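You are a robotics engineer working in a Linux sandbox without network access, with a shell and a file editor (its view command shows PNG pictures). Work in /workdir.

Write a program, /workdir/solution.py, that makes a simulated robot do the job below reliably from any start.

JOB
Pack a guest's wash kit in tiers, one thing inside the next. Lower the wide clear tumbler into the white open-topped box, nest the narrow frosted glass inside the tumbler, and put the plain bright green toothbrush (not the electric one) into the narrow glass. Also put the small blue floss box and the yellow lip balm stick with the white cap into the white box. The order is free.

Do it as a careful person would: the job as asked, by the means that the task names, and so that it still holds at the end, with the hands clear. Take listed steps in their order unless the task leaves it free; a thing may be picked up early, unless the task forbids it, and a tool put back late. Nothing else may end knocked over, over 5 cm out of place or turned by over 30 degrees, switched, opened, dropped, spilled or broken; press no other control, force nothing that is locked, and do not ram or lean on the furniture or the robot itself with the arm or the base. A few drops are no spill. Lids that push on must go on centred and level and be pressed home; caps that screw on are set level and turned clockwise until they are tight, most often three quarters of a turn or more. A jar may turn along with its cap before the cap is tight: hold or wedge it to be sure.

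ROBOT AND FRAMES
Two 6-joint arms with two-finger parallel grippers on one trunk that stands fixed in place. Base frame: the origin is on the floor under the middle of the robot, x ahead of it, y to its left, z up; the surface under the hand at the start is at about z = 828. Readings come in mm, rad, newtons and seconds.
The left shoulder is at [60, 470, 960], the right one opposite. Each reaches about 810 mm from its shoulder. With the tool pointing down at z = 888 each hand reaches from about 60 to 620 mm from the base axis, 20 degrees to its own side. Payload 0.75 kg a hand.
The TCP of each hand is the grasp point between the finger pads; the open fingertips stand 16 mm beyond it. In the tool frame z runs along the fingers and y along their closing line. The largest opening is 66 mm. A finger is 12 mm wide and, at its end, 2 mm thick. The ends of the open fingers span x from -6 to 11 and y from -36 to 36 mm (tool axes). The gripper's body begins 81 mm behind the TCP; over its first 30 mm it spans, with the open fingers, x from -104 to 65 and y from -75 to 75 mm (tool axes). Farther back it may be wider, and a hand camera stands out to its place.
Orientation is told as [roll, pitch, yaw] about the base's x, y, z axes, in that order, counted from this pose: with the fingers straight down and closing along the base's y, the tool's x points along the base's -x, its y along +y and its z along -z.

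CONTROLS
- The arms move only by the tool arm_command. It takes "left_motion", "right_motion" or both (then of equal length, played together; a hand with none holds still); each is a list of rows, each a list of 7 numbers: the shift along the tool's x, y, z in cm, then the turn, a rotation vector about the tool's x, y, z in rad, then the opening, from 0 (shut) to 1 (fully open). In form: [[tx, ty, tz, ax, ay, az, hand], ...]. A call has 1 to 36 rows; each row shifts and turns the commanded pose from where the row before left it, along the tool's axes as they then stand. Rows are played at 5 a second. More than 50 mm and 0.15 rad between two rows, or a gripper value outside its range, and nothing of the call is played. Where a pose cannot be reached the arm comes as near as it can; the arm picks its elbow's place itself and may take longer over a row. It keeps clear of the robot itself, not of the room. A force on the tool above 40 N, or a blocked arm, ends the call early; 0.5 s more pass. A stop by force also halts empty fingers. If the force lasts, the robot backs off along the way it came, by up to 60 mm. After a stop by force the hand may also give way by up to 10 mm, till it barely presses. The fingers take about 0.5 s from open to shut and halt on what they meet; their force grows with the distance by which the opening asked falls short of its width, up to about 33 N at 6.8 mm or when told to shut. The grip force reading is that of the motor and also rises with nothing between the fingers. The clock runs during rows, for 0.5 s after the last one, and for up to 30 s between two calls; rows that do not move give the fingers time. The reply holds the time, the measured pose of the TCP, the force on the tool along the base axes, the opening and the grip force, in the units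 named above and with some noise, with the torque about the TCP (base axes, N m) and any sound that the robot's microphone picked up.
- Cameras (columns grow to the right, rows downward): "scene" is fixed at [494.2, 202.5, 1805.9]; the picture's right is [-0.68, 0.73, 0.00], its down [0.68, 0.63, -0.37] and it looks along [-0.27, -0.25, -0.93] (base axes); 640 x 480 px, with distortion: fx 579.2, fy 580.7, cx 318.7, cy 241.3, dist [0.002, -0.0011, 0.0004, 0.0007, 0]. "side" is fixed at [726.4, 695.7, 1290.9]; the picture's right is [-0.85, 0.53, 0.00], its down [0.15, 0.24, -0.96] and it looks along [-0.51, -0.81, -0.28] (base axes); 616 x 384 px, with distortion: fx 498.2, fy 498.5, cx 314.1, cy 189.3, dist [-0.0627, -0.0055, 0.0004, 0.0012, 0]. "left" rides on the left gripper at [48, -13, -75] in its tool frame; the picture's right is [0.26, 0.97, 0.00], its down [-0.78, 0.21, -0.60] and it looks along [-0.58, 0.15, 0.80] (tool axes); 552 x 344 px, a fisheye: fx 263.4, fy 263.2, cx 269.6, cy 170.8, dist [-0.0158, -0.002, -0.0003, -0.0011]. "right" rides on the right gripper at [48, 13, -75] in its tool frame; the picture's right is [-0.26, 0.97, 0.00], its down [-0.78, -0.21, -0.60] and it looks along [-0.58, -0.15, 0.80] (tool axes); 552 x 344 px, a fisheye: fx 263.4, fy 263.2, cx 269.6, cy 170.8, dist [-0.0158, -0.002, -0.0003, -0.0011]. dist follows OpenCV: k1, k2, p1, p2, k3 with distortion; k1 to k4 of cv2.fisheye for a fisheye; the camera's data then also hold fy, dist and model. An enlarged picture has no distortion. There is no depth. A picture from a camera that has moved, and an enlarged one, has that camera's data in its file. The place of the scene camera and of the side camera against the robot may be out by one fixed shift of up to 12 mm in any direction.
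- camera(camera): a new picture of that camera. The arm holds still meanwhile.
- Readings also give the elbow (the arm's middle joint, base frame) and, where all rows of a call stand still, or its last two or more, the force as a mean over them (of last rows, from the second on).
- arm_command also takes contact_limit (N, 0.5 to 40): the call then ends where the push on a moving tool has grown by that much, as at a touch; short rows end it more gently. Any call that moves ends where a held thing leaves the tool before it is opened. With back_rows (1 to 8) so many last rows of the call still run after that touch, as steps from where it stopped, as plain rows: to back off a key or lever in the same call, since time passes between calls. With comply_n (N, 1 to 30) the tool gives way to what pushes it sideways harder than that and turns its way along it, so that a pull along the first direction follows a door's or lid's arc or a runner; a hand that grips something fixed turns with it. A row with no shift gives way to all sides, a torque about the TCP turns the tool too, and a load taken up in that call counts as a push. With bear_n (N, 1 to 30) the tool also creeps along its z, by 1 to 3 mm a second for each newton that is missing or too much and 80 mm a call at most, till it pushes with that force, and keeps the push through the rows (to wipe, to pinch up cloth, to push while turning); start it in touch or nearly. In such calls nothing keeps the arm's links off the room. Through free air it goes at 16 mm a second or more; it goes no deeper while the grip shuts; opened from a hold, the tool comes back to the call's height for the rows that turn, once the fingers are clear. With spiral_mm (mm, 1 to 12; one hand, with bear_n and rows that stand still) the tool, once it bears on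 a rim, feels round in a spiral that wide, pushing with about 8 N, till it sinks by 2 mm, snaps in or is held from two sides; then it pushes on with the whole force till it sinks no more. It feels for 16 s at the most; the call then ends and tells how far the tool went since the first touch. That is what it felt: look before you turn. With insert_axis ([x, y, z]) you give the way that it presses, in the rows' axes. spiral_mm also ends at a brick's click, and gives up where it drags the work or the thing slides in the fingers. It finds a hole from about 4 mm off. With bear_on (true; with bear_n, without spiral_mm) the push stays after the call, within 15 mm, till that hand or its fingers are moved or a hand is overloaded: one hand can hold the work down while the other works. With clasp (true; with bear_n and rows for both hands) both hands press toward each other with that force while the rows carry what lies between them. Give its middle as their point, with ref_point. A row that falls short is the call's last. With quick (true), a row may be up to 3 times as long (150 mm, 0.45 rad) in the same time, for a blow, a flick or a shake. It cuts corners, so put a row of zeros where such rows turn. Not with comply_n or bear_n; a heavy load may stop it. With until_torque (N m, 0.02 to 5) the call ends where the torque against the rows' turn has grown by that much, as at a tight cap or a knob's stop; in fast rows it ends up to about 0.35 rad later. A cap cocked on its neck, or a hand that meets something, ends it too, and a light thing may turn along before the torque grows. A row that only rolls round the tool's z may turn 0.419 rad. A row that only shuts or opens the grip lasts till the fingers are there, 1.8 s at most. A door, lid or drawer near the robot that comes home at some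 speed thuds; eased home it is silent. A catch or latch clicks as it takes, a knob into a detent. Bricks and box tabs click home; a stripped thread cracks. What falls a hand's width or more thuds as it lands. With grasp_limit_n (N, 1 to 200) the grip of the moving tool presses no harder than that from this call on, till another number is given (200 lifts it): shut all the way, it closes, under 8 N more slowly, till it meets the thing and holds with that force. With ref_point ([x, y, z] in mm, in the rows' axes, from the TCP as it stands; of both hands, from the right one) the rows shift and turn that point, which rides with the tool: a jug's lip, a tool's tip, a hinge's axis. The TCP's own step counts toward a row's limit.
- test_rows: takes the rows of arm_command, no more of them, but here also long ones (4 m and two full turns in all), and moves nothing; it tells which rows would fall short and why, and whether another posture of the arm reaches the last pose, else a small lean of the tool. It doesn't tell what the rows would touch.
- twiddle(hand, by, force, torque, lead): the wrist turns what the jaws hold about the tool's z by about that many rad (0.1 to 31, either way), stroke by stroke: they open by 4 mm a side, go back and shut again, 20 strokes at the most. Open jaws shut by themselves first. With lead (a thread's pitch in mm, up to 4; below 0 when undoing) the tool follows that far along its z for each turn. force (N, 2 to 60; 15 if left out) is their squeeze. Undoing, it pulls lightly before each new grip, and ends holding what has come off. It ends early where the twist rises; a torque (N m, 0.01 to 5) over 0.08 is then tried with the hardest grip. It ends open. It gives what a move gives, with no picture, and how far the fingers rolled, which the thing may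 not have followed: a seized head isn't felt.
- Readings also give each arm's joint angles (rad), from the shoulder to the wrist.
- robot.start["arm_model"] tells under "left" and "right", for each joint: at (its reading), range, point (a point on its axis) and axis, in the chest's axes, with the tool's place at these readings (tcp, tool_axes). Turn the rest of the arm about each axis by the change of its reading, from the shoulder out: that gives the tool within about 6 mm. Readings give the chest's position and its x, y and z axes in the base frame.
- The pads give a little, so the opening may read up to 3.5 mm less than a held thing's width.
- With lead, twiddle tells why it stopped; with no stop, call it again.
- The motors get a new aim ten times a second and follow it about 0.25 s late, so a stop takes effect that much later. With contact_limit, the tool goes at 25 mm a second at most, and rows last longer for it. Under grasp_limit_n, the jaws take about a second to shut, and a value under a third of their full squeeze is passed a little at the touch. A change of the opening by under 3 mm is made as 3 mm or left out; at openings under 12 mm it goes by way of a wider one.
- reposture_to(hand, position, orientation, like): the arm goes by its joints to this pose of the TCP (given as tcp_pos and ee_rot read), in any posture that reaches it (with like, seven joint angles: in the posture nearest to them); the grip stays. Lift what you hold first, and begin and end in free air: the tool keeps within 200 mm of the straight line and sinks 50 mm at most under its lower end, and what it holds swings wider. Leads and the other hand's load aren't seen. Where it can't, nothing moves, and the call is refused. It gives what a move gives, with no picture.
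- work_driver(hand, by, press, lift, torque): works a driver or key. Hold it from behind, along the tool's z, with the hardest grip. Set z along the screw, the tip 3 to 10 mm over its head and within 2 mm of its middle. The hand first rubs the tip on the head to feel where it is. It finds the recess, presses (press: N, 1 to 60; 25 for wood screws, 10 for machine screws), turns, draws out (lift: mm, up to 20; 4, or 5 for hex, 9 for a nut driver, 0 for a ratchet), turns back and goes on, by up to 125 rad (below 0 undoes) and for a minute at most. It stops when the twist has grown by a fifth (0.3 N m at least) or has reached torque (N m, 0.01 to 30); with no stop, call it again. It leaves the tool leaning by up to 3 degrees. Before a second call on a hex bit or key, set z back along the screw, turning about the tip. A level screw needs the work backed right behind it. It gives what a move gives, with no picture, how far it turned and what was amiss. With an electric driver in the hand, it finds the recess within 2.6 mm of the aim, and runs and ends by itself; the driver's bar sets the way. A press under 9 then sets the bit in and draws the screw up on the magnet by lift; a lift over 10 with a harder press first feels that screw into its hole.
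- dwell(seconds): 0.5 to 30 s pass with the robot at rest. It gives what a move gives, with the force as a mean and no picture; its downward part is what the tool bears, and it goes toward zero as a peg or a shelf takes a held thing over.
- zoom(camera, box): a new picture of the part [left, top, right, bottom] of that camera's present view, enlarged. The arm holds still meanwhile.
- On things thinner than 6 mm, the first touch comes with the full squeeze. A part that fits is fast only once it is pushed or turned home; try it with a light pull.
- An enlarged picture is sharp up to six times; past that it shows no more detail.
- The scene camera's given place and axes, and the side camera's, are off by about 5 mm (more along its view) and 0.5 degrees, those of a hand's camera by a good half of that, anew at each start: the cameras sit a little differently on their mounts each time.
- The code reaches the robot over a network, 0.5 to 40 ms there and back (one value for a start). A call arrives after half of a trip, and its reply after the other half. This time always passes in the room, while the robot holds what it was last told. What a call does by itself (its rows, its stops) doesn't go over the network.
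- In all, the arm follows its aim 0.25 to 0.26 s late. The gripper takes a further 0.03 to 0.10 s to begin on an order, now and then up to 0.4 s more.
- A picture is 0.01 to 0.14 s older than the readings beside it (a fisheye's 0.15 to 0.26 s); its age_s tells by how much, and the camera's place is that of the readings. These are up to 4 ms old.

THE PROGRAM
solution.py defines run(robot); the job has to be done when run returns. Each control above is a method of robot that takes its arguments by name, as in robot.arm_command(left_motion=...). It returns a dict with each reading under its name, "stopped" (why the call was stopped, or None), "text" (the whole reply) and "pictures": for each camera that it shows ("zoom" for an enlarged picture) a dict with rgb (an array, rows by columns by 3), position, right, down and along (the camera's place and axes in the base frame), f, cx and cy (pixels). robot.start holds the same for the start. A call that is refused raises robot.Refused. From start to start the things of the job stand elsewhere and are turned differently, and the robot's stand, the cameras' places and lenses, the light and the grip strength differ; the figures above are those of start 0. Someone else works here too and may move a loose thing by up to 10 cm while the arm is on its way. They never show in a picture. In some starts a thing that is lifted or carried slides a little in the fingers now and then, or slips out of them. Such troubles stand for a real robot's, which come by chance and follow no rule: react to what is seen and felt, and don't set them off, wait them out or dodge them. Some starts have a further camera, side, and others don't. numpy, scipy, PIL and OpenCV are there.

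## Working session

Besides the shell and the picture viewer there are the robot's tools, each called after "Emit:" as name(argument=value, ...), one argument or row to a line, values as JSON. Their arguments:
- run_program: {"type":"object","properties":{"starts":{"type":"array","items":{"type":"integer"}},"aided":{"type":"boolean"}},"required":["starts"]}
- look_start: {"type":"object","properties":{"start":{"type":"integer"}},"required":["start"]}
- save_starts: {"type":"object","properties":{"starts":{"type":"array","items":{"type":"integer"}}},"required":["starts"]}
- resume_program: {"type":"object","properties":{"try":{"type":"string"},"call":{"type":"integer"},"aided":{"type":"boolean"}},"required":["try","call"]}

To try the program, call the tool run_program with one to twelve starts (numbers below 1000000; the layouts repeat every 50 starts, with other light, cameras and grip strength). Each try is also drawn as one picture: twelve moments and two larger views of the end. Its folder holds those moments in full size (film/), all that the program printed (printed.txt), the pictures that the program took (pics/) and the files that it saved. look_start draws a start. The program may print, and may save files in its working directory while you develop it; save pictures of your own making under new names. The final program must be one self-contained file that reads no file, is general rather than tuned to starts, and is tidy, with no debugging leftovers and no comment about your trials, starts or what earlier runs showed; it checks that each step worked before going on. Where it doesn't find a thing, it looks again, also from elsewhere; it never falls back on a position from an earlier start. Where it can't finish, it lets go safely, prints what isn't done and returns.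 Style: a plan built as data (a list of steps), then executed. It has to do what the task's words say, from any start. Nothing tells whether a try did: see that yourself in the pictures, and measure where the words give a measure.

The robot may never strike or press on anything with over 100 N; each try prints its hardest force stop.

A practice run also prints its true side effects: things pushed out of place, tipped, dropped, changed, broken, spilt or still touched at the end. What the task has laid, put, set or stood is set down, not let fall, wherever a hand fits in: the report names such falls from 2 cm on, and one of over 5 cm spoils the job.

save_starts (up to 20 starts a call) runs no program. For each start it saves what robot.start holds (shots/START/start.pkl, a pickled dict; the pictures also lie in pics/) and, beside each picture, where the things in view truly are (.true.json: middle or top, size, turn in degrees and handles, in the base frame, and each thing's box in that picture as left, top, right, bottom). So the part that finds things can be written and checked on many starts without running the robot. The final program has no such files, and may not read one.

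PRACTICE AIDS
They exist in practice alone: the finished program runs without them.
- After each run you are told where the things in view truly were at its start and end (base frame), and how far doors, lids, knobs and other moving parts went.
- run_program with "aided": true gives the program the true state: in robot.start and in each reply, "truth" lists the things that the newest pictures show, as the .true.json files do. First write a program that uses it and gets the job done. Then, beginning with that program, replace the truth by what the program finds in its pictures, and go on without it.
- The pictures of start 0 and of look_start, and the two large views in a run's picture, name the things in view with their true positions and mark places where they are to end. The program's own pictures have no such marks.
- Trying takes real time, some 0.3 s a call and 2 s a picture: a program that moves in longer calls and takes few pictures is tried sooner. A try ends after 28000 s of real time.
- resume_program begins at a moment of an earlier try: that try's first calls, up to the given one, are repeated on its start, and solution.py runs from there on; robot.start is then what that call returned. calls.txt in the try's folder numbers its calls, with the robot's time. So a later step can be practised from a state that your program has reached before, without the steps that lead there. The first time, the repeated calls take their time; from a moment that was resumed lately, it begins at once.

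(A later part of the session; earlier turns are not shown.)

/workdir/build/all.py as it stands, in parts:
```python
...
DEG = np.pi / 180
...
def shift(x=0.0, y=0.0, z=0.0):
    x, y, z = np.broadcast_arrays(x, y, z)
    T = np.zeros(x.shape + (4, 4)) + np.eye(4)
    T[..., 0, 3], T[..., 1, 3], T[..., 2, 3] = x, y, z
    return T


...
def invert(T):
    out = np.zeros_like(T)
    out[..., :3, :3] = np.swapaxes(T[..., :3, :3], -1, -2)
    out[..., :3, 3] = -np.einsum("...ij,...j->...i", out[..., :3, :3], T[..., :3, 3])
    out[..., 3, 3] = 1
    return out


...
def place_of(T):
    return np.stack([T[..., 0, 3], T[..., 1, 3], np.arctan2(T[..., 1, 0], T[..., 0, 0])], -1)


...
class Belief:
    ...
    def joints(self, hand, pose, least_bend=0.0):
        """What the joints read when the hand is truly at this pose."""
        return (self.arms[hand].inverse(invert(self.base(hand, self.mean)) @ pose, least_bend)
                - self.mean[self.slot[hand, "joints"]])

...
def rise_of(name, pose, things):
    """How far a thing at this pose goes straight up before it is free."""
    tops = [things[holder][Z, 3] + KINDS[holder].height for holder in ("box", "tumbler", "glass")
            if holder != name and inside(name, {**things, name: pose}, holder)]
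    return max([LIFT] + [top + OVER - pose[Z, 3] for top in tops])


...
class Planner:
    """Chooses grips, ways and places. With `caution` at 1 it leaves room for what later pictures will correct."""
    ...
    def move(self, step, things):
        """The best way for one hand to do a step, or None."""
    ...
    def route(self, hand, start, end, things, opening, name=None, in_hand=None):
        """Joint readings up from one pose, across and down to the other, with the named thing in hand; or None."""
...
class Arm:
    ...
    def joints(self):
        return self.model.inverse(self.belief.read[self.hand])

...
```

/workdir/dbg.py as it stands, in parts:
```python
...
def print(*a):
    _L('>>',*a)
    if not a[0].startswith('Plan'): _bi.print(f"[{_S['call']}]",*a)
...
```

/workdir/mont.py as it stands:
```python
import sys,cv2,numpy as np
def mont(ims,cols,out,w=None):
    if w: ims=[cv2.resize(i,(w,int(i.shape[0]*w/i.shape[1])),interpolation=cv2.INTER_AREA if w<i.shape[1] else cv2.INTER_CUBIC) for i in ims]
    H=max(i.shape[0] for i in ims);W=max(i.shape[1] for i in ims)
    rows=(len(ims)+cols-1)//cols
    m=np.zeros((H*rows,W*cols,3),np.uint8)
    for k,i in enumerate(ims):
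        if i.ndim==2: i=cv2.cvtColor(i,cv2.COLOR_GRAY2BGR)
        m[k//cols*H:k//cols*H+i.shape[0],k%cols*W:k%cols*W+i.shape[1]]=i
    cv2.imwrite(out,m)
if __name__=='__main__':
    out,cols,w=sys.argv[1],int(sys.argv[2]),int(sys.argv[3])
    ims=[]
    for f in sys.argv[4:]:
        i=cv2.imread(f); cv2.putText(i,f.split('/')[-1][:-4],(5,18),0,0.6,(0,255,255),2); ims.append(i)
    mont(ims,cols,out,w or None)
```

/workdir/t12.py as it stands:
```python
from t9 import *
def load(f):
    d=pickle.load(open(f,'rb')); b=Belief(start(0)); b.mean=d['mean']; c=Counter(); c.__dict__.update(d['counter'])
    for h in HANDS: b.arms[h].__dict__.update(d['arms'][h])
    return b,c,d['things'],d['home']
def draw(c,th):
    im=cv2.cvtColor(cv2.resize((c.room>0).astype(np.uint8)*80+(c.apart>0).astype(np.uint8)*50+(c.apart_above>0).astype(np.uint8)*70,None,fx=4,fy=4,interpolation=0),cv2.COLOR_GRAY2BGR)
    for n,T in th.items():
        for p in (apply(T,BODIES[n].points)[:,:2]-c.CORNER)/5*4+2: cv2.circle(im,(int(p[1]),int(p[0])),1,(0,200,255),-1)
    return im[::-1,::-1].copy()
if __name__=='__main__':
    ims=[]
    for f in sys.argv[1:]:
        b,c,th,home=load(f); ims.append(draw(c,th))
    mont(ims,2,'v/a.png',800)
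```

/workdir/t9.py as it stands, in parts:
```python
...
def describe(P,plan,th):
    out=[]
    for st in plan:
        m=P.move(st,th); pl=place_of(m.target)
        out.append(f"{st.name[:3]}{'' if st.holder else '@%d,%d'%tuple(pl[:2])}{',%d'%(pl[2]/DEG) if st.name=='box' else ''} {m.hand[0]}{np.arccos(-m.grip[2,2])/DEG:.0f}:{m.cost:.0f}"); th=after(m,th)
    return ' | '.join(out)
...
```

```bash
cd /workdir && ls runs/012_start{6,10,11,2}/*.pkl | tr '\n' ' '; cat > t16.py <<'EOF'
from t12 import *
b,c,th,home=load(sys.argv[1]); P=Planner(b,c,1)
print({n:place_of(T)*[1,1,1/DEG] for n,T in th.items()})
plan=P.plan(th,home); print(describe(P,plan,th))
P0=Planner(b,c,0); m=P0.move(plan[0],th); name=m.name
start=shift(z=29)@th[name]@m.grip; end=shift(z=rise_of(name,m.target,th)+6)@m.target@m.grip
print(b.joints(m.hand,start),b.joints(m.hand,end))
import dev
_c=dev.clearance
def cl(body,poses,things,counter=None):
    g=_c(body,poses,things,counter); print('hand' if isinstance(body,HandBody) else 'load',' '.join('%.0f'%x for x in g)); return g
dev.clearance=cl
print(P0.route(m.hand,start,end,th,3,name,invert(m.grip)) is not None)
EOF
python3 t16.py $(ls runs/012_start6/plan*.pkl | sed -n 3p)
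```

```text
runs/012_start10/plan031.pkl runs/012_start10/plan114.pkl runs/012_start10/plan186.pkl runs/012_start10/plan222.pkl runs/012_start10/plan256.pkl runs/012_start10/plan291.pkl runs/012_start10/plan326.pkl runs/012_start10/plan362.pkl runs/012_start10/plan398.pkl runs/012_start10/plan433.pkl runs/012_start11/plan030.pkl runs/012_start11/plan079.pkl runs/012_start11/plan158.pkl runs/012_start11/plan201.pkl runs/012_start11/plan242.pkl runs/012_start11/plan259.pkl runs/012_start11/plan303.pkl runs/012_start11/plan347.pkl runs/012_start11/plan396.pkl runs/012_start11/plan444.pkl runs/012_start2/plan029.pkl runs/012_start6/plan031.pkl runs/012_start6/plan088.pkl runs/012_start6/plan175.pkl runs/012_start6/plan211.pkl runs/012_start6/plan249.pkl runs/012_start6/plan284.pkl runs/012_start6/plan516.pkl {'box': array([481.97, 295.64,  76.77]), 'tumbler': array([460.73, 120.86, 164.93]), 'glass': array([ 503.98, -252.52,    0.  ]), 'floss': array([367.96, 129.51, 102.16]), 'balm': array([ 433.1 , -209.45,   -0.  ]), 'brush': array([ 477.36, -114.44,  -89.59])}
tum l0:3 | flo l0:6 | bal@360,0 r10:1 | bal l10:4 | gla@380,-20 r10:1 | gla l20:4 | box@592,1,96 l50:12 | bru r70:3
[-0.73  0.69  1.07 -0.02  1.36 -1.79] [-0.36  0.53  0.92 -0.02  1.67 -0.15]
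hand 40 40 40 40 40 40 40 40 40 40 40 40 40 40 40 40 40 40 40 40 40 40 40 40 40 40 40 40 40 40 40 40 40 40 40 40 40 40 40 40 40 40 40 40 40 40 40 40 40 40 40 40 40 40 40 40 40 40
load 39 40 40 40 40 40 40 40 40 40 40 40 40 40 40 40 40 37 34 32 29 27 24 22 21 20 19 19 -156 -156 -156 -157 -157 -157 -157 -157 -157 -158 -158 -158 -158 -158 -158 -158 -158 -34 22 22 23 23 23 23 23 23 23 23 23 23
hand 40 40 40 40 40 40 40 40 40 40 40 40 40 40 40 40 40 40 40 40 40 40 40 40 40 40 40 40 40 40 40 40 40 40 40 40 40 40 40 40 40 40 40 40 40 40 40 40 40 40 40 40 40 40 40 40 40 40
load 39 40 40 40 40 40 40 40 40 40 40 40 40 40 40 40 40 40 40 40 40 40 40 39 39 39 39 -177 -177 -177 -178 -178 -178 -179 -179 -179 -180 -180 -180 -181 -181 -182 -182 -182 -183 -58 40 40 40 40 40 40 38 35 32 29 26 23
hand 40 40 40 40 40 40 40 40 40 40 40 40 40 40 40 40 40 40 40 40 40 40 40 40 40 40 40 40 40 40 40 40 40 40 40 40 40 40 40 40 40 40 40 40 40 40 40 40 40 40 40 40 40 40 40 40 40 40
load 39 40 40 40 40 40 40 40 40 40 40 40 40 40 40 40 40 40 40 40 40 40 40 40 40 40 -196 -197 -197 -198 -198 -198 -199 -199 -200 -200 -200 -201 -201 -202 -202 -202 40 40 40 40 40 40 40 40 40 40 40 40 40 37 30 23
hand 40 40 40 40 40 40 40 40 40 40 40 40 40 40 40 40 40 40 40 40 40 40 40 40 40 40 40 40 40 40 40 40 40 40 40 40 40 40 40 40 40 40 40 40 40 40 40 40 40 40 40 40 40 40 40 40 40 40
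load 39 40 40 40 40 40 40 40 40 40 40 40 40 40 40 40 40 40 40 40 40 40 40 40 40 40 40 40 40 40 40 40 40 40 40 40 40 40 40 40 40 40 40 40 40 40 40 40 40 40 40 40 40 40 40 40 34 23
True
```

```bash
cd /workdir && echo == 5; sed -n '/PICK tumbler/,$p' runs/012_start5/log.txt | cut -c1-180 | tail -32; echo == 4; grep -B12 "fingers met" runs/012_start4/log.txt | cut -c1-170; echo == 11;  grep -B7 "fingers met" runs/012_start11/log.txt | cut -c1-170; echo == 1; grep -B14 -A12 "fingers missed" runs/012_start1/log.txt | cut -c1-170
```

```text
== 5
[77 138s]   fingers 29 -> 30.4
[80 146s]   fit r tum:1.0/0.88 flo:0.7/0.74 jump 2.1 
[82 148s]   fit r tum:0.8/0.82 jump 0.7 
[83 150s]   settle [0.3 0.2 1.2] 0.4
[84 150s]   fit r tum:0.8/0.82 jump 0.5 
[86 153s]   lower [-0.1  0.4  1.6] F [2.1, 2.9, 5.8]
[87 154s]   settle [-0.1  0.2 -0.4] 0.3
[88 155s]   fingers 0 -> 3.6
[90 157s]   fit r tum:0.6/0.76 jump 3.3  held [333.2 -17.3 903.5] tilt 2.4 true [332.0, -20.0, 903.0] 2
[90 157s] PLACE put the tumbler into the white box
[93 166s]   fit r box:0.6/0.00! tum:0.6/0.76 gla:0.9/0.24! flo:1.0/0.80 bru:0.6/0.95 jump 0.5  held [ 504.3 -238.8 1067.4] tilt 0.9 true [501.0, -241.0, 1067.0] 2
[94 166s]   fit s box:0.9/0.03! jump 0.0 
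[94 166s]   fit s box:0.9/0.04! jump 0.0 
[94 166s]   fit r box:0.6/0.00! jump 0.0 
[94 166s]   fit r box:0.7/0.05! jump 0.0 
[94 166s] >> Trouble: the white box is not where it was
[97 171s]   fit l tum:0.2/0.07? gla:1.0/0.42? flo:1.0/0.87 jump 0.2  held [ 503.6 -239.2 1069.8] tilt 0.9 true [501.0, -241.0, 1069.0] 2
[99 176s]   fit l bal:1.0/0.64 bru:0.7/0.90 jump 0.7  held [ 503.5 -239.4 1071.6] tilt 1.0 true [501.0, -241.0, 1071.0] 1
[101 184s]   fit l gla:1.0/0.58 flo:1.0/0.98 bal:1.0/0.62 bru:0.6/0.70 jump 1.1  held [ 503.3 -239.5 1073.3] tilt 1.0 true [501.0, -241.0, 1072.0] 1
[103 191s]   fit l flo:0.9/0.80 bru:0.7/0.78 jump 0.7  held [ 503.  -240.  1074.5] tilt 1.1 true [501.0, -241.0, 1074.0] 1
[104 195s] PLACE set the tumbler down
[106 198s]   fit r tum:0.6/0.74 gla:0.3/0.14? flo:1.0/0.72 bru:0.6/0.58 jump 0.8  held [ 521.4 -257.4  999.5] tilt 3.3 true [518.0, -259.0, 1000.0] 2
[107 200s] STOP stopped in row 7 (right hand): the force on the tool passed its limit at 40 N (the readings are from after the stop); the commanded pose is now the measured one [48
[107 200s] >> Trouble: the right arm stopped in row 7 (right hand): the force on the tool passed its limit at 40 N (the readings are from after the stop); the commanded pose is now
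[110 204s]   fit l tum:0.5/0.10! gla:1.0/0.36? flo:1.0/0.89 jump 0.4  held [ 523.4 -256.9  969.1] tilt 3.2 true [518.0, -257.0, 1000.0] 8
[112 210s]   fit l bal:1.0/0.60 bru:0.7/0.95 jump 0.3  held [ 523.5 -256.6  969.1] tilt 3.2 true [518.0, -257.0, 1000.0] 8
[114 216s]   fit l tum:0.6/0.03! gla:1.0/0.64 flo:1.0/0.93 bal:1.0/0.65 bru:0.7/0.66 jump 0.6  held [ 523.4 -256.7  968.9] tilt 3.2 true [518.0, -257.0, 1000.0] 8
[116 223s]   fit l flo:0.9/0.75 bru:0.7/0.81 jump 0.9  held [ 523.5 -256.6  968.9] tilt 3.3 true [518.0, -257.0, 1000.0] 8
[117 228s] PLACE set the tumbler down
[118 230s] STOP stopped in row 8 (right hand): the force on the tool passed its limit at 40 N (the readings are from after the stop); the commanded pose is now the measured one [49
[118 230s] >> Trouble: the right arm stopped in row 8 (right hand): the force on the tool passed its limit at 40 N (the readings are from after the stop); the commanded pose is now
[118 230s] END real 651 cpu 58
== 4
[75 114s] LETGO box [ 442.7 -157.2  827.2]
[76 115s]   fingers 30 -> 30.6
[78 117s]   fit r box:0.4/0.97 tum:0.9/0.37? flo:0.4/0.86 jump 1.8 
[79 117s]   fit s box:0.8/0.71 jump 0.9 
[79 117s] PICK tumbler right lean 10 cost 3.9 from [333.5  59.8 828. ] to [ 447.4 -131.2  832. ]
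[81 117s]   fit s gla:0.4/0.79 jump 0.1 
[82 119s]   fingers 29 -> 30.6
[85 127s]   fit r box:0.4/1.00 tum:0.9/0.95 flo:0.7/0.92 bal:1.0/0.92 bru:0.4/0.69 jump 2.1 
[87 129s]   fit r box:0.3/0.93 tum:0.8/0.81 flo:0.4/0.95 bal:1.0/0.89 bru:0.3/0.70 jump 0.8 
[90 132s]   settle [-0.6  0.7  0.4] 0.2
[91 132s]   fit r box:0.3/0.96 tum:0.8/0.87 flo:0.4/0.95 bal:1.0/0.94 bru:0.3/0.70 jump 0.3 
[92 134s]   lower [-0.3  1.1 23.5] F [9.1, 18.7, 4.0]
[92 134s] >> Trouble: the fingers met something above the tumbler
== 11
[242 417s] PICK tumbler left lean 10 cost 3.7 from [546.4 159.4 828. ] to [400.3  93.  832. ]
[244 434s]   fingers 29 -> 29.0
[247 445s]   fit l box:0.6/0.82 tum:0.9/0.96 gla:1.0/0.47? flo:0.9/1.00 jump 0.8 
[249 446s]   fit l box:0.2/0.16? tum:0.8/0.90 gla:1.0/0.52? flo:0.4/1.00 jump 0.1 
[253 451s]   settle [0.  0.4 1. ] 0.3
[254 451s]   fit l tum:0.8/0.93 gla:1.0/0.55? flo:0.3/0.94 jump 0.4 
[255 452s]   lower [ 1.3 -2.3 23.8] F [11.3, -6.6, 4.3]
[255 452s] >> Trouble: the fingers met something above the tumbler
== 1
[458 675s] LETGO box [436.9  24.1 826.4]
[459 677s]   fingers 30 -> 30.4
[461 679s]   fit l box:0.4/0.95 tum:0.5/0.52? gla:0.8/0.55? flo:0.2/0.00? jump 1.6 
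[462 679s]   fit s box:0.7/0.94 jump 0.3 
[462 679s] PICK brush right lean 70 cost 3.3 from [429.7 -65.3 833. ] to [410.6  20.6 852. ]
[466 689s]   fingers 35 -> 36.8
[469 702s]   fit r box:0.4/0.94 bru:0.8/0.98 jump 1.3 
[471 704s]   fit r box:0.2/0.75? bru:0.3/0.78 jump 40.6 
[473 708s]   settle [ 0.3  0.3 -0.6] 0.3
[474 708s]   fit r box:0.2/1.00? bru:0.3/0.86 jump 0.1 
[476 711s]   lower [0.2 0.  2.2] F [-0.7, -2.4, 6.4]
[480 716s]   settle [ 0.2 -0.3  2.2] 0.1
[481 718s]   fingers 0 -> 18.0
[482 720s]   fingers 35 -> 35.0
[482 720s] >> Trouble: the fingers missed the toothbrush
[487 734s]   fit s bru:1.0/0.77 jump 1.8 
[487 734s] >> Plan: put the toothbrush into the narrow glass
[487 734s] PICK brush right lean 70 cost 3.3 from [ 461.6 -108.4  833. ] to [410.6  20.7 852. ]
[489 736s]   fingers 35 -> 35.0
[492 748s]   fit r box:0.4/0.92 tum:0.5/0.68 gla:0.6/0.07! bru:0.7/0.82 jump 0.8 
[494 750s]   fit r box:0.3/0.79 bru:0.7/0.82 jump 0.5 
[495 752s]   settle [0.6 0.  1. ] 0.4
[496 752s]   fit r box:0.3/0.89 bru:0.7/0.74 jump 0.2 
[498 755s]   lower [0.9 0.4 2.2] F [1.6, 4.6, 7.8]
[502 759s]   settle [1.  0.6 2.2] 0.4
[503 762s]   fingers 0 -> 9.0
[505 764s]   fit r box:0.3/0.96 bru:0.4/0.86 jump 4.5  held [ 367.7 -110.4  861. ] tilt 88.7 true [364.0, -115.0, 862.0] 90
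```

View /workdir/runs/012_start5/film.png

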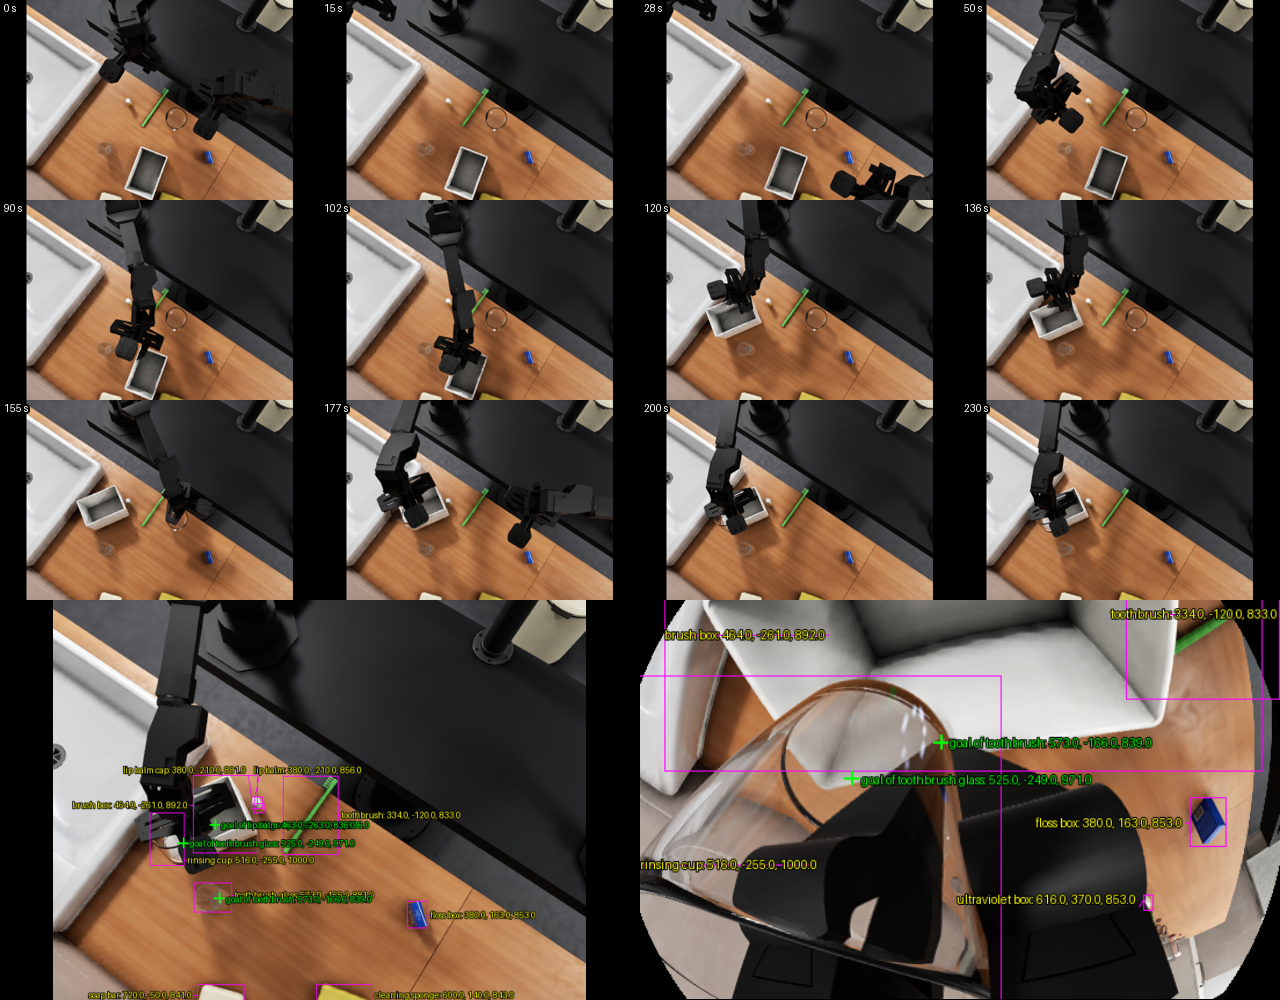

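```bash
cd /workdir && wc -l src/*.py && cat src/p1_geometry.py src/p2_things.py
```

```text
  147 src/p1_geometry.py
  139 src/p2_things.py
  171 src/p3_vision.py
  210 src/p4_belief.py
  151 src/p5_room.py
  369 src/p6_plan.py
  116 src/p7_arm.py
  346 src/p8_job.py
 1649 total
"""Pack a wash kit: floss, lip balm and tumbler into the box, glass into the tumbler, brush into the glass.

Things are found by fitting their outlines to the pictures. The same fits calibrate the scene camera and
both arms. Grips and paths are chosen against a model of the hand. Lengths are in mm, angles in rad.
"""
import functools
import itertools
from dataclasses import dataclass, replace

import cv2
import numpy as np
from scipy.spatial.transform import Rotation

X, Y, Z = range(3)
DEG = np.pi / 180
COUNTER = 828.0
HANDS = ("left", "right")


class Trouble(Exception):
    """A step did not work as planned."""


class Overload(Trouble):
    """An arm was stopped by the force on it."""


# ---------------------------------------------------------------- poses (4 x 4, may be stacked)

def shift(x=0.0, y=0.0, z=0.0):
    x, y, z = np.broadcast_arrays(x, y, z)
    T = np.zeros(x.shape + (4, 4)) + np.eye(4)
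    T[..., 0, 3], T[..., 1, 3], T[..., 2, 3] = x, y, z
    return T


def spin(axis, angle):
    angle = np.asarray(angle, float)
    T = np.zeros(angle.shape + (4, 4)) + np.eye(4)
    i, j = (axis + 1) % 3, (axis + 2) % 3
    T[..., i, i] = T[..., j, j] = np.cos(angle)
    T[..., j, i], T[..., i, j] = np.sin(angle), -np.sin(angle)
    return T


def nudge(step):
    """The pose for a shift and a rotation vector."""
    step = np.asarray(step, float)
    T = shift(step[..., 0], step[..., 1], step[..., 2])
    T[..., :3, :3] = Rotation.from_rotvec(step[..., 3:].reshape(-1, 3)).as_matrix().reshape(T.shape[:-2] + (3, 3))
    return T


def step_of(T):
    """The shift and the rotation vector of a pose."""
    turn = Rotation.from_matrix(T[..., :3, :3].reshape(-1, 3, 3)).as_rotvec().reshape(T.shape[:-2] + (3,))
    return np.concatenate([T[..., :3, 3], turn], -1)


def extent(steps):
    """The size of shifts and turns, with a turn counted as the way of a point 300 mm out."""
    return np.maximum(np.linalg.norm(steps[..., :3], axis=-1), 300 * np.linalg.norm(steps[..., 3:], axis=-1))


def invert(T):
    out = np.zeros_like(T)
    out[..., :3, :3] = np.swapaxes(T[..., :3, :3], -1, -2)
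    out[..., :3, 3] = -np.einsum("...ij,...j->...i", out[..., :3, :3], T[..., :3, 3])
    out[..., 3, 3] = 1
    return out


def apply(T, points):
    return points @ np.swapaxes(T[..., :3, :3], -1, -2) + T[..., None, :3, 3]


def flat(place):
    """The pose for (x, y, yaw)."""
    place = np.asarray(place, float)
    return shift(place[..., 0], place[..., 1]) @ spin(Z, place[..., 2])


def place_of(T):
    return np.stack([T[..., 0, 3], T[..., 1, 3], np.arctan2(T[..., 1, 0], T[..., 0, 0])], -1)


def blend(A, B, share):
    """Poses on the straight way from A to B."""
    return A @ nudge(np.multiply.outer(share, step_of(invert(A) @ B)))


def pointing(yaw, lean=0.0):
    """The tool pointing down, turned by yaw, with its fingers leant toward where the hand camera looks."""
    return spin(Z, yaw) @ spin(Y, np.pi - np.asarray(lean, float))


def unit(v):
    return v / (np.linalg.norm(v, axis=-1, keepdims=True) + 1e-12)


def wrap(angle):
    return (angle + np.pi) % (2 * np.pi) - np.pi


def combos(*axes):
    """All combinations of the values, as one array for each axis."""
    return [a.ravel() for a in np.meshgrid(*[np.asarray(a, float) for a in axes], indexing="ij")]


class Kinematics:
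    """Joints: azimuth, upper arm from the vertical, elbow bend, forearm roll, wrist pitch, wrist roll."""

    LOW = np.array([-2.0, -0.9, 0.38, -1.7, 0.3, -2.85])
    HIGH = np.array([2.0, 1.33, 2.4, 1.7, 2.08, 2.85])
    EASY_BEND = 0.78    # with a straighter elbow the joints' friction reads as a great force

    def __init__(self, model, chest):
        points = np.array(model["point"])
        self.shoulder = points[1] + chest
        self.upper = np.linalg.norm(points[3] - points[1])
        self.fore = np.linalg.norm(points[5] - points[3])
        self.hand = np.linalg.norm(model["tcp"] - points[5])

    def forward(self, q):
        az, up, bend, twist, pitch, roll = np.moveaxis(q, -1, 0)
        return (shift(*self.shoulder) @ spin(Z, az) @ spin(Y, up) @ shift(z=self.upper) @ spin(Y, bend)
                @ shift(z=self.fore) @ spin(Z, twist) @ spin(Y, pitch) @ spin(Z, roll) @ shift(z=self.hand))

    def inverse(self, T, least_bend=0.0):
        d = T[..., :3, 3] - self.hand * T[..., :3, 2] - self.shoulder
        az = np.arctan2(d[..., 1], d[..., 0])
        cosine = ((d ** 2).sum(-1) - self.upper ** 2 - self.fore ** 2) / (2 * self.upper * self.fore)
        bend = np.arccos(np.clip(cosine, -1, np.cos(least_bend)))
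        up = (np.arctan2(np.hypot(d[..., 0], d[..., 1]), d[..., 2])
              - np.arctan2(self.fore * np.sin(bend), self.upper + self.fore * np.cos(bend)))
        M = spin(Y, -up - bend) @ spin(Z, -az) @ T
        return np.stack([az, up, bend, np.arctan2(M[..., 1, 2], M[..., 0, 2]), np.arccos(np.clip(M[..., 2, 2], -1, 1)),
                         np.arctan2(M[..., 2, 1], -M[..., 2, 0])], -1)

    def slack(self, q):
        """How far the joints are from their working limits; below 0 the pose is out of reach."""
        return np.minimum(q - self.LOW, self.HIGH - q).min(-1)

    def lever(self, q):
        """How far the wrist stands out from the shoulder and from the elbow, in metres."""
        fore = self.fore * np.sin(q[..., 1] + q[..., 2])
        return (self.upper * np.sin(q[..., 1]) + fore) / 1000, fore / 1000


# ---------------------------------------------------------------- the things and their outlines

WHITE, BLUE, GREEN, YELLOW, BLACK, LIP, FROST, DARK_RING, PALE_RING = range(9)
FINGERTIP, WIDEST = 15.3, 66.0


def strokes(point, tangent, out, cue, limit=-1.0, rounding=0.0):
    """Outline samples. Each shows where the silhouette's normal lies within `limit` (a cosine) of `out`."""
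    rows = np.ones((len(point), 13))
    rows[:, 0:3], rows[:, 3:6], rows[:, 6:9] = point, unit(np.array(tangent, float)), unit(np.array(out, float))
    rows[:, 9:12] = limit, rounding, cue
    return rows


def faint(*parts):
    """Samples that help a fit but often do not show."""
    rows = np.vstack(parts)
    rows[:, 12] = 0.5
    return rows


def spaced(a, b, step):
    count = max(1, int(round(np.linalg.norm(np.subtract(b, a)) / step)))
    return np.add(a, np.multiply.outer((np.arange(count) + 0.5) / count, np.subtract(b, a)))


def circle(radius, step):
    angle = spaced(0, 2 * np.pi, step / radius)
    return np.stack([np.cos(angle), np.sin(angle), 0 * angle], 1)


def ring(radius, z, cue, step, facing=0):
    """A circle that always shows, or the edge of a cylinder's end that faces up (1) or down (-1)."""
    out = circle(radius, step)
    return strokes(out * radius + [0, 0, z], np.cross([0, 0, 1], out), out + [0, 0, facing], cue, 0.707 if facing else -1)


def flanks(radii, heights, cue, step):
    axis = spaced([0, 0, heights[0]], [0, 0, heights[1]], step)
    rows = np.vstack([strokes(axis, [0, 0, 1], [side, 0.01 * side, 0], cue) for side in (-1, 1)])
    rows[:, 10] = np.interp(rows[:, Z], heights, radii)
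    return rows


def cuboid(half_x, half_y, low, high):
    return np.stack(np.meshgrid([-half_x, half_x], [-half_y, half_y], [low, high], indexing="ij"), -1)


def block(corners, cue, step, rounding=0.0):
    """The edges of a solid with 2 x 2 x 2 corners."""
    middle, rows = corners.mean((0, 1, 2)), []
    for axis, i, j in itertools.product(range(3), (0, 1), (0, 1)):
        c = np.moveaxis(corners, axis, 0)
        a, b = c[:, i, j]
        normals = [unit(np.cross(b - a, other - a)) for other in (c[0, 1 - i, j], c[0, i, 1 - j])]
        first, second = [n * np.sign(n @ (a - middle)) for n in normals]
        rows.append(strokes(spaced(a, b, step), b - a, first + second, cue, first @ unit(first + second), rounding))
    return np.vstack(rows)


def box_outline():
    c = cuboid(71.0, 46.0, 0.0, 125.0)[:, :, 1].reshape(4, 3)[[0, 1, 3, 2, 0]]
    lip = [strokes(spaced(a, b, 12), b - a, -(a + b) * [1, 1, 0], LIP) for a, b in zip(c, c[1:])]
    return np.vstack([block(cuboid(72.5, 47.5, 2.5, 122.5), WHITE, 8, 2.5), faint(*lip)])


def brush_outline():
    head = block(cuboid(10.5, 4.0, 158.0, 184.0) + [6.0, 0, 0], GREEN, 5)
    return np.vstack([flanks((5.1, 3.85), (2, 154), GREEN, 8), ring(5, 0, GREEN, 4, -1),
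                      head[(head[:, Z] > 159) | (head[:, X] > 6)]])


def glass_outline():
    return np.vstack([ring(24.8, 105, FROST, 3.5, 1), ring(23.4, 105, PALE_RING, 3.5, -1),
                      faint(ring(19.2, 6, FROST, 7), flanks((21.0, 24.0), (10, 100), FROST, 10))])


def balm_outline():
    return np.vstack([ring(8.6, 65.7, WHITE, 2.5, 1), flanks((9, 9), (41, 64), WHITE, 4), ring(9, 40, WHITE, 3, -1),
                      flanks((8.9, 8.9), (2, 34), YELLOW, 7), ring(8.5, 0, YELLOW, 5, -1)])


def finger_outline(opening):
    rows = []
    for side in (-1, 1):
        corners = np.array([[[(x + back * dx, side * (opening / 2 + y + back * dy), FINGERTIP - back) for back in (0, 36)]
                             for y, dy in ((-0.08, 0.093), (1.63, 0.434))] for x, dx in ((-1.4, -0.347), (8.4, 0.199))])
        edges = block(corners, BLACK, 1.5)
        rows.append(edges[edges[:, Z] > FINGERTIP - 30])
    return np.vstack(rows)


@dataclass(frozen=True)
class Kind:
    """A thing in its own frame: the origin is in the middle of its foot and z runs up it."""
    title: str
    half: tuple          # half its length and width
    height: float
    outline: np.ndarray
    rests: tuple         # (pose on a surface, period of its yaw, colour at its middle or None) for each way it may rest
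    grain: float         # how finely it is searched for
    wall: float = 0.0
    floor: float = 0.0
    taper: float = 0.0   # how much narrower its foot is, on each side

    @property
    def round(self):
        return self.half[0] == self.half[1]

    @property
    def middle(self):
        return shift(z=self.height / 2)

    @property
    def radius(self):
        return float(np.linalg.norm([*self.half, self.height / 2]))


def lying(height, thickness, roll=0.0):
    return shift(-height / 2, 0, thickness / 2) @ spin(Y, np.pi / 2) @ spin(Z, roll)


UPRIGHT = np.eye(4)
KINDS = {
    "box": Kind("white box", (75, 50), 125, box_outline(), ((UPRIGHT, np.pi, None),), 12, wall=4, floor=4),
    "tumbler": Kind("tumbler", (40, 40), 92, ring(38.5, 91.5, DARK_RING, 4), ((UPRIGHT, 0, None),), 3,
                    wall=3, floor=12, taper=3),
    "glass": Kind("narrow glass", (25, 25), 105, glass_outline(), ((UPRIGHT, 0, None),), 2.5, wall=3, floor=8, taper=3),
    "floss": Kind("floss box", (22.5, 9), 50, block(cuboid(21.6, 8.1, 0.8, 49.2), BLUE, 4, 0.8),
                  ((UPRIGHT, np.pi, BLUE), (lying(50, 18, np.pi / 2), np.pi, BLUE), (lying(50, 45), np.pi, BLUE)), 4),
    "balm": Kind("lip balm", (9, 9), 66, balm_outline(), ((UPRIGHT, 0, None), (lying(66, 17.5), 2 * np.pi, YELLOW)), 3.5),
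    "brush": Kind("toothbrush", (5, 5), 184, brush_outline(),
                  tuple((lying(184, 10, roll), 2 * np.pi, GREEN) for roll in (np.pi / 2, -np.pi / 2)), 4),
}
BOX_INSIDE = np.array([71.0, 46.0])
HOLDERS = {"tumbler": "box", "floss": "box", "balm": "box", "glass": "tumbler", "brush": "glass"}
SMALL = ("floss", "balm")
```

```bash
cd /workdir && cat src/p3_vision.py
```

```text
# ---------------------------------------------------------------- pictures

def lookup(image, u, v):
    count, width = u.size, 1024
    padded = [np.resize(np.asarray(a, np.float32).ravel(), (count // width + 1, width)) for a in (u, v)]
    values = cv2.remap(image, *padded, cv2.INTER_LINEAR, borderMode=cv2.BORDER_REPLICATE)
    return values.reshape((-1,) + image.shape[2:])[:count].reshape(u.shape + image.shape[2:])


@dataclass
class Trace:
    """The outline samples that face the camera, for one or many poses of a thing."""
    owner: np.ndarray    # the pose that each belongs to
    point: np.ndarray    # in the thing's frame
    normal: np.ndarray
    cue: np.ndarray
    trust: np.ndarray
    grain: np.ndarray    # mm for one step across the outline
    pixel: np.ndarray
    across: np.ndarray   # pixels for one such step
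    clear: np.ndarray    # in the picture and not hidden


class View:
    """One picture, its lens, and how much each pixel looks like each cue."""

    def __init__(self, camera, picture):
        self.camera, self.lens = camera, picture
        left, _, right = np.linalg.svd(np.array([picture["right"], picture["down"], picture["along"]], float).T)
        self.read = shift(*picture["position"])
        self.read[:3, :3] = left @ right
        self.rgb = cv2.GaussianBlur(np.asarray(picture["rgb"], np.float32), (0, 0), 0.7)
        self.height, self.width = self.rgb.shape[:2]
        r, g, b = np.moveaxis(self.rgb, 2, 0)
        top = self.rgb.max(2)
        warmth = (r - b) / (r + b + 12)
        hue = (g - b) / np.maximum(r - b, 8)
        shade = np.log(top + 15)
        colours = [np.minimum((0.27 - np.abs(warmth)) / 0.15, (top - 70) / 40) - np.abs(2 * g - r - b) / (top + 12),
                   (b - g - 2) / (b + 15) / 0.2, (g - np.maximum(r, b)) / (g + 15) / 0.2,
                   np.minimum((hue - 0.55) / 0.15, (warmth - 0.2) / 0.15), (60 - top) / 25]
        self.cues = np.vstack([np.clip(c, 0, 1) for c in colours] + [shade / 0.12, -warmth / 0.04, -shade / 0.3, -warmth / 0.05])
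        self.black = cv2.morphologyEx(((top < 40) & (b < r + 12)).astype(np.float32), cv2.MORPH_OPEN, np.ones((7, 7)))
        self.wood = ((warmth > 0.14) & (hue > 0.22) & (hue < 0.62) & (top > 45)).astype(np.float32)

    def project(self, points):
        """Pixels of points in the camera's frame."""
        x, y, z = np.moveaxis(points, -1, 0)
        k = self.lens.get("dist")
        if self.lens.get("model") == "fisheye":
            r = np.hypot(x, y) + 1e-6
            angle = np.arctan2(r, z)
            a = np.minimum(angle * angle, 2.5)
            scale = angle * (1 + a * (k[0] + a * (k[1] + a * (k[2] + a * k[3])))) / r
            x, y = x * scale, y * scale
        else:
            x, y = x / np.maximum(z, 1), y / np.maximum(z, 1)
            if k is not None:
                a = np.minimum(x * x + y * y, 1.0)
                scale = 1 + a * (k[0] + a * (k[1] + a * k[4]))
                x, y = (x * scale + 2 * k[2] * x * y + k[3] * (a + 2 * x * x),
                        y * scale + 2 * k[3] * x * y + k[2] * (a + 2 * y * y))
        return np.stack([self.lens["cx"] + self.lens["f"] * x, self.lens["cy"] + self.lens.get("fy", self.lens["f"]) * y], -1)

    def shows(self, pixel, border=3):
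        return ((pixel > border) & (pixel < np.array([self.width, self.height]) - 1 - border)).all(-1)

    def cue_at(self, cue, pixel):
        return lookup(self.cues, pixel[..., 0], np.clip(pixel[..., 1], 0, self.height - 1) + cue * self.height)

    def trace(self, outline, poses, box=None):
        """Outline of a thing at these poses in the camera's frame; `box` is the pose of a box that may hide it."""
        outline, poses = outline.astype(np.float32), poses.astype(np.float32)
        eyes = invert(poses)[:, :3, 3]
        point, tangent, out = outline[:, 0:3], outline[:, 3:6], outline[:, 6:9]
        lever = np.cross(out, tangent)
        facing = (lever * point).sum(1) - eyes @ lever.T
        along = (tangent * point).sum(1) - eyes @ tangent.T
        aside = (point ** 2).sum(1) - 2 * eyes @ point.T + (eyes ** 2).sum(1)[:, None] - along ** 2
        owner, i = np.nonzero(np.abs(facing) > outline[:, 9] * np.sqrt(np.maximum(aside, 0)))
        ray = point[i] - eyes[owner]
        normal = unit(np.cross(tangent[i], ray)) * np.sign(facing[owner, i])[:, None]
        point, cue = point[i] + normal * outline[i, 10:11], outline[i, 11].astype(int)
        grain = np.maximum(0.7, np.linalg.norm(ray, axis=1) / np.float32(self.lens["f"]))
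        turn = poses[owner, :3, :3]
        seen = np.einsum("nij,nj->ni", turn, point) + poses[owner, :3, 3]
        pixel = self.project(seen)
        across = self.project(seen + np.einsum("nij,nj->ni", turn, normal) * grain[:, None]) - pixel
        clear = self.shows(pixel) & ((lookup(self.black, *(pixel - 1.5 * across).T) < 0.1) | (cue == BLACK))
        if box is not None:
            clear &= ~behind_walls(invert(box), seen)
        return Trace(owner, point, normal, cue, outline[i, 12], grain, pixel, across, clear)

    def match(self, outline, poses, slack, box=None):
        """The share of the outline that the picture bears out at each pose, to within `slack` steps."""
        shares = []
        for part in np.array_split(poses, len(poses) * len(outline) // 200000 + 1):
            t = self.trace(outline, part, box)
            outer, inner, middle, beyond, outside = (self.cue_at(t.cue, t.pixel + t.across * (slack * s))
                                                     for s in (-1, -0.4, 0, 0.4, 1))
            core = np.maximum(inner, middle)
            contrast = np.where(t.cue >= DARK_RING, np.maximum(core, beyond) - np.maximum(outer, outside),
                                np.maximum(core, outer) - outside)
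            votes = np.where(t.clear, np.clip(contrast, 0, 1), 0.15)
            shares.append(np.bincount(t.owner, votes * t.trust, len(part)) / (np.bincount(t.owner, t.trust, len(part)) + 1))
        return np.concatenate(shares)

    def edges(self, t, reach):
        """How many steps outward of each traced sample its edge lies, and whether one was found."""
        steps = np.arange(-reach - 3, reach + 3.1, 0.5)
        pixels = t.pixel[:, None] + t.across[:, None] * steps[:, None]
        cue, rgb = self.cue_at(t.cue[:, None], pixels), lookup(self.rgb, pixels[..., 0], pixels[..., 1])
        ridge = (cue[:, 4:-8] + cue[:, 5:-7] + cue[:, 6:-6] + cue[:, 7:-5] + cue[:, 8:-4]) / 5
        ridge = ridge - np.maximum(cue[:, :-12], cue[:, 12:])
        step = np.clip(np.maximum(cue[:, 2:-10], cue[:, 4:-8]) - cue[:, 10:-2], 0, 1)
        slope = np.linalg.norm(rgb[:, 7:-5] - rgb[:, 5:-7], axis=2)
        is_ring = t.cue[:, None] >= DARK_RING
        strength = np.where(is_ring, ridge, step)
        response = np.where(is_ring, ridge, slope * (step > 0.3))
        rows, best = np.arange(len(cue)), response.argmax(1)
        peak = np.clip(best, 1, response.shape[1] - 2)
        before, at, after = (np.where(is_ring, ridge, slope)[rows, peak + k] for k in (-1, 0, 1))
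        offset = steps[6:-6][peak] + np.clip(0.25 * (before - after) / np.minimum(before - 2 * at + after, -1e-6), -0.3, 0.3)
        return offset, t.clear & (best == peak) & (strength[rows, peak] > 0.3)


def behind_walls(to_box, points):
    """Which of these points, given in a camera's frame, the box's walls hide from it."""
    eye, ray = to_box[:3, 3], points @ to_box[:3, :3].T
    hidden = np.zeros(len(points), bool)
    for axis, side in itertools.product((X, Y), (-1, 1)):
        share = (side * (BOX_INSIDE[axis] + 2) - eye[axis]) / (ray[:, axis] + 1e-9)
        hit = eye + share[:, None] * ray
        hidden |= ((share > 0) & (share < 1) & (np.abs(hit[:, 1 - axis]) < BOX_INSIDE[1 - axis] + 5)
                   & (hit[:, Z] < KINDS["box"].height + 3))
    return hidden


def scan(view, eye, kind, low, high, level, box=None):
    """Likely poses of a thing that rests at this level between two corners, as (share matched, pose), best first."""
    to_camera, found = invert(eye), []
    spots = np.stack(combos(*[np.arange(a, b + 0.1, kind.grain) for a, b in zip(low, high)], [level]), 1)
    for rest, period, colour in kind.rests:
        pixel = view.project(apply(to_camera, spots + (rest @ kind.middle)[:3, 3]))
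        keep = view.shows(pixel, -20) if colour is None else view.shows(pixel) & (view.cue_at(colour, pixel) > 0.5)
        if not keep.any():
            continue
        turn = kind.grain / kind.radius * 1.3
        yaws = spaced(0, period, turn)
        index, yaw = combos(np.flatnonzero(keep), yaws)
        places = np.column_stack([spots[index.astype(int), :2], yaw])
        grain = max(0.7, np.linalg.norm(spots[keep].mean(0) - eye[:3, 3]) / view.lens["f"])

        def shares(at, slack, outline):
            return view.match(outline, to_camera @ shift(z=level) @ flat(at) @ rest, max(2.5, slack / grain), box)

        coarse = shares(places, kind.grain, kind.outline[::3])
        for _ in range(4):
            if coarse.max() < 0.2:
                break
            place = places[coarse.argmax()]
            coarse[np.linalg.norm(places[:, :2] - place[:2], axis=1) < 4 * kind.grain] = 0
            for scale in (1, 0.4):
                steps = np.linspace(-scale, scale, 5)
                near = place + np.stack(combos(steps * kind.grain, steps * kind.grain, steps * turn if period else [0]), 1)
                fine = shares(near, kind.grain * scale / 2, kind.outline)
                place = near[fine > fine.max() - 0.02].mean(0)
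            found.append((fine.max(), shift(z=level) @ flat(place) @ rest))
    return sorted(found, key=lambda item: -item[0])
```

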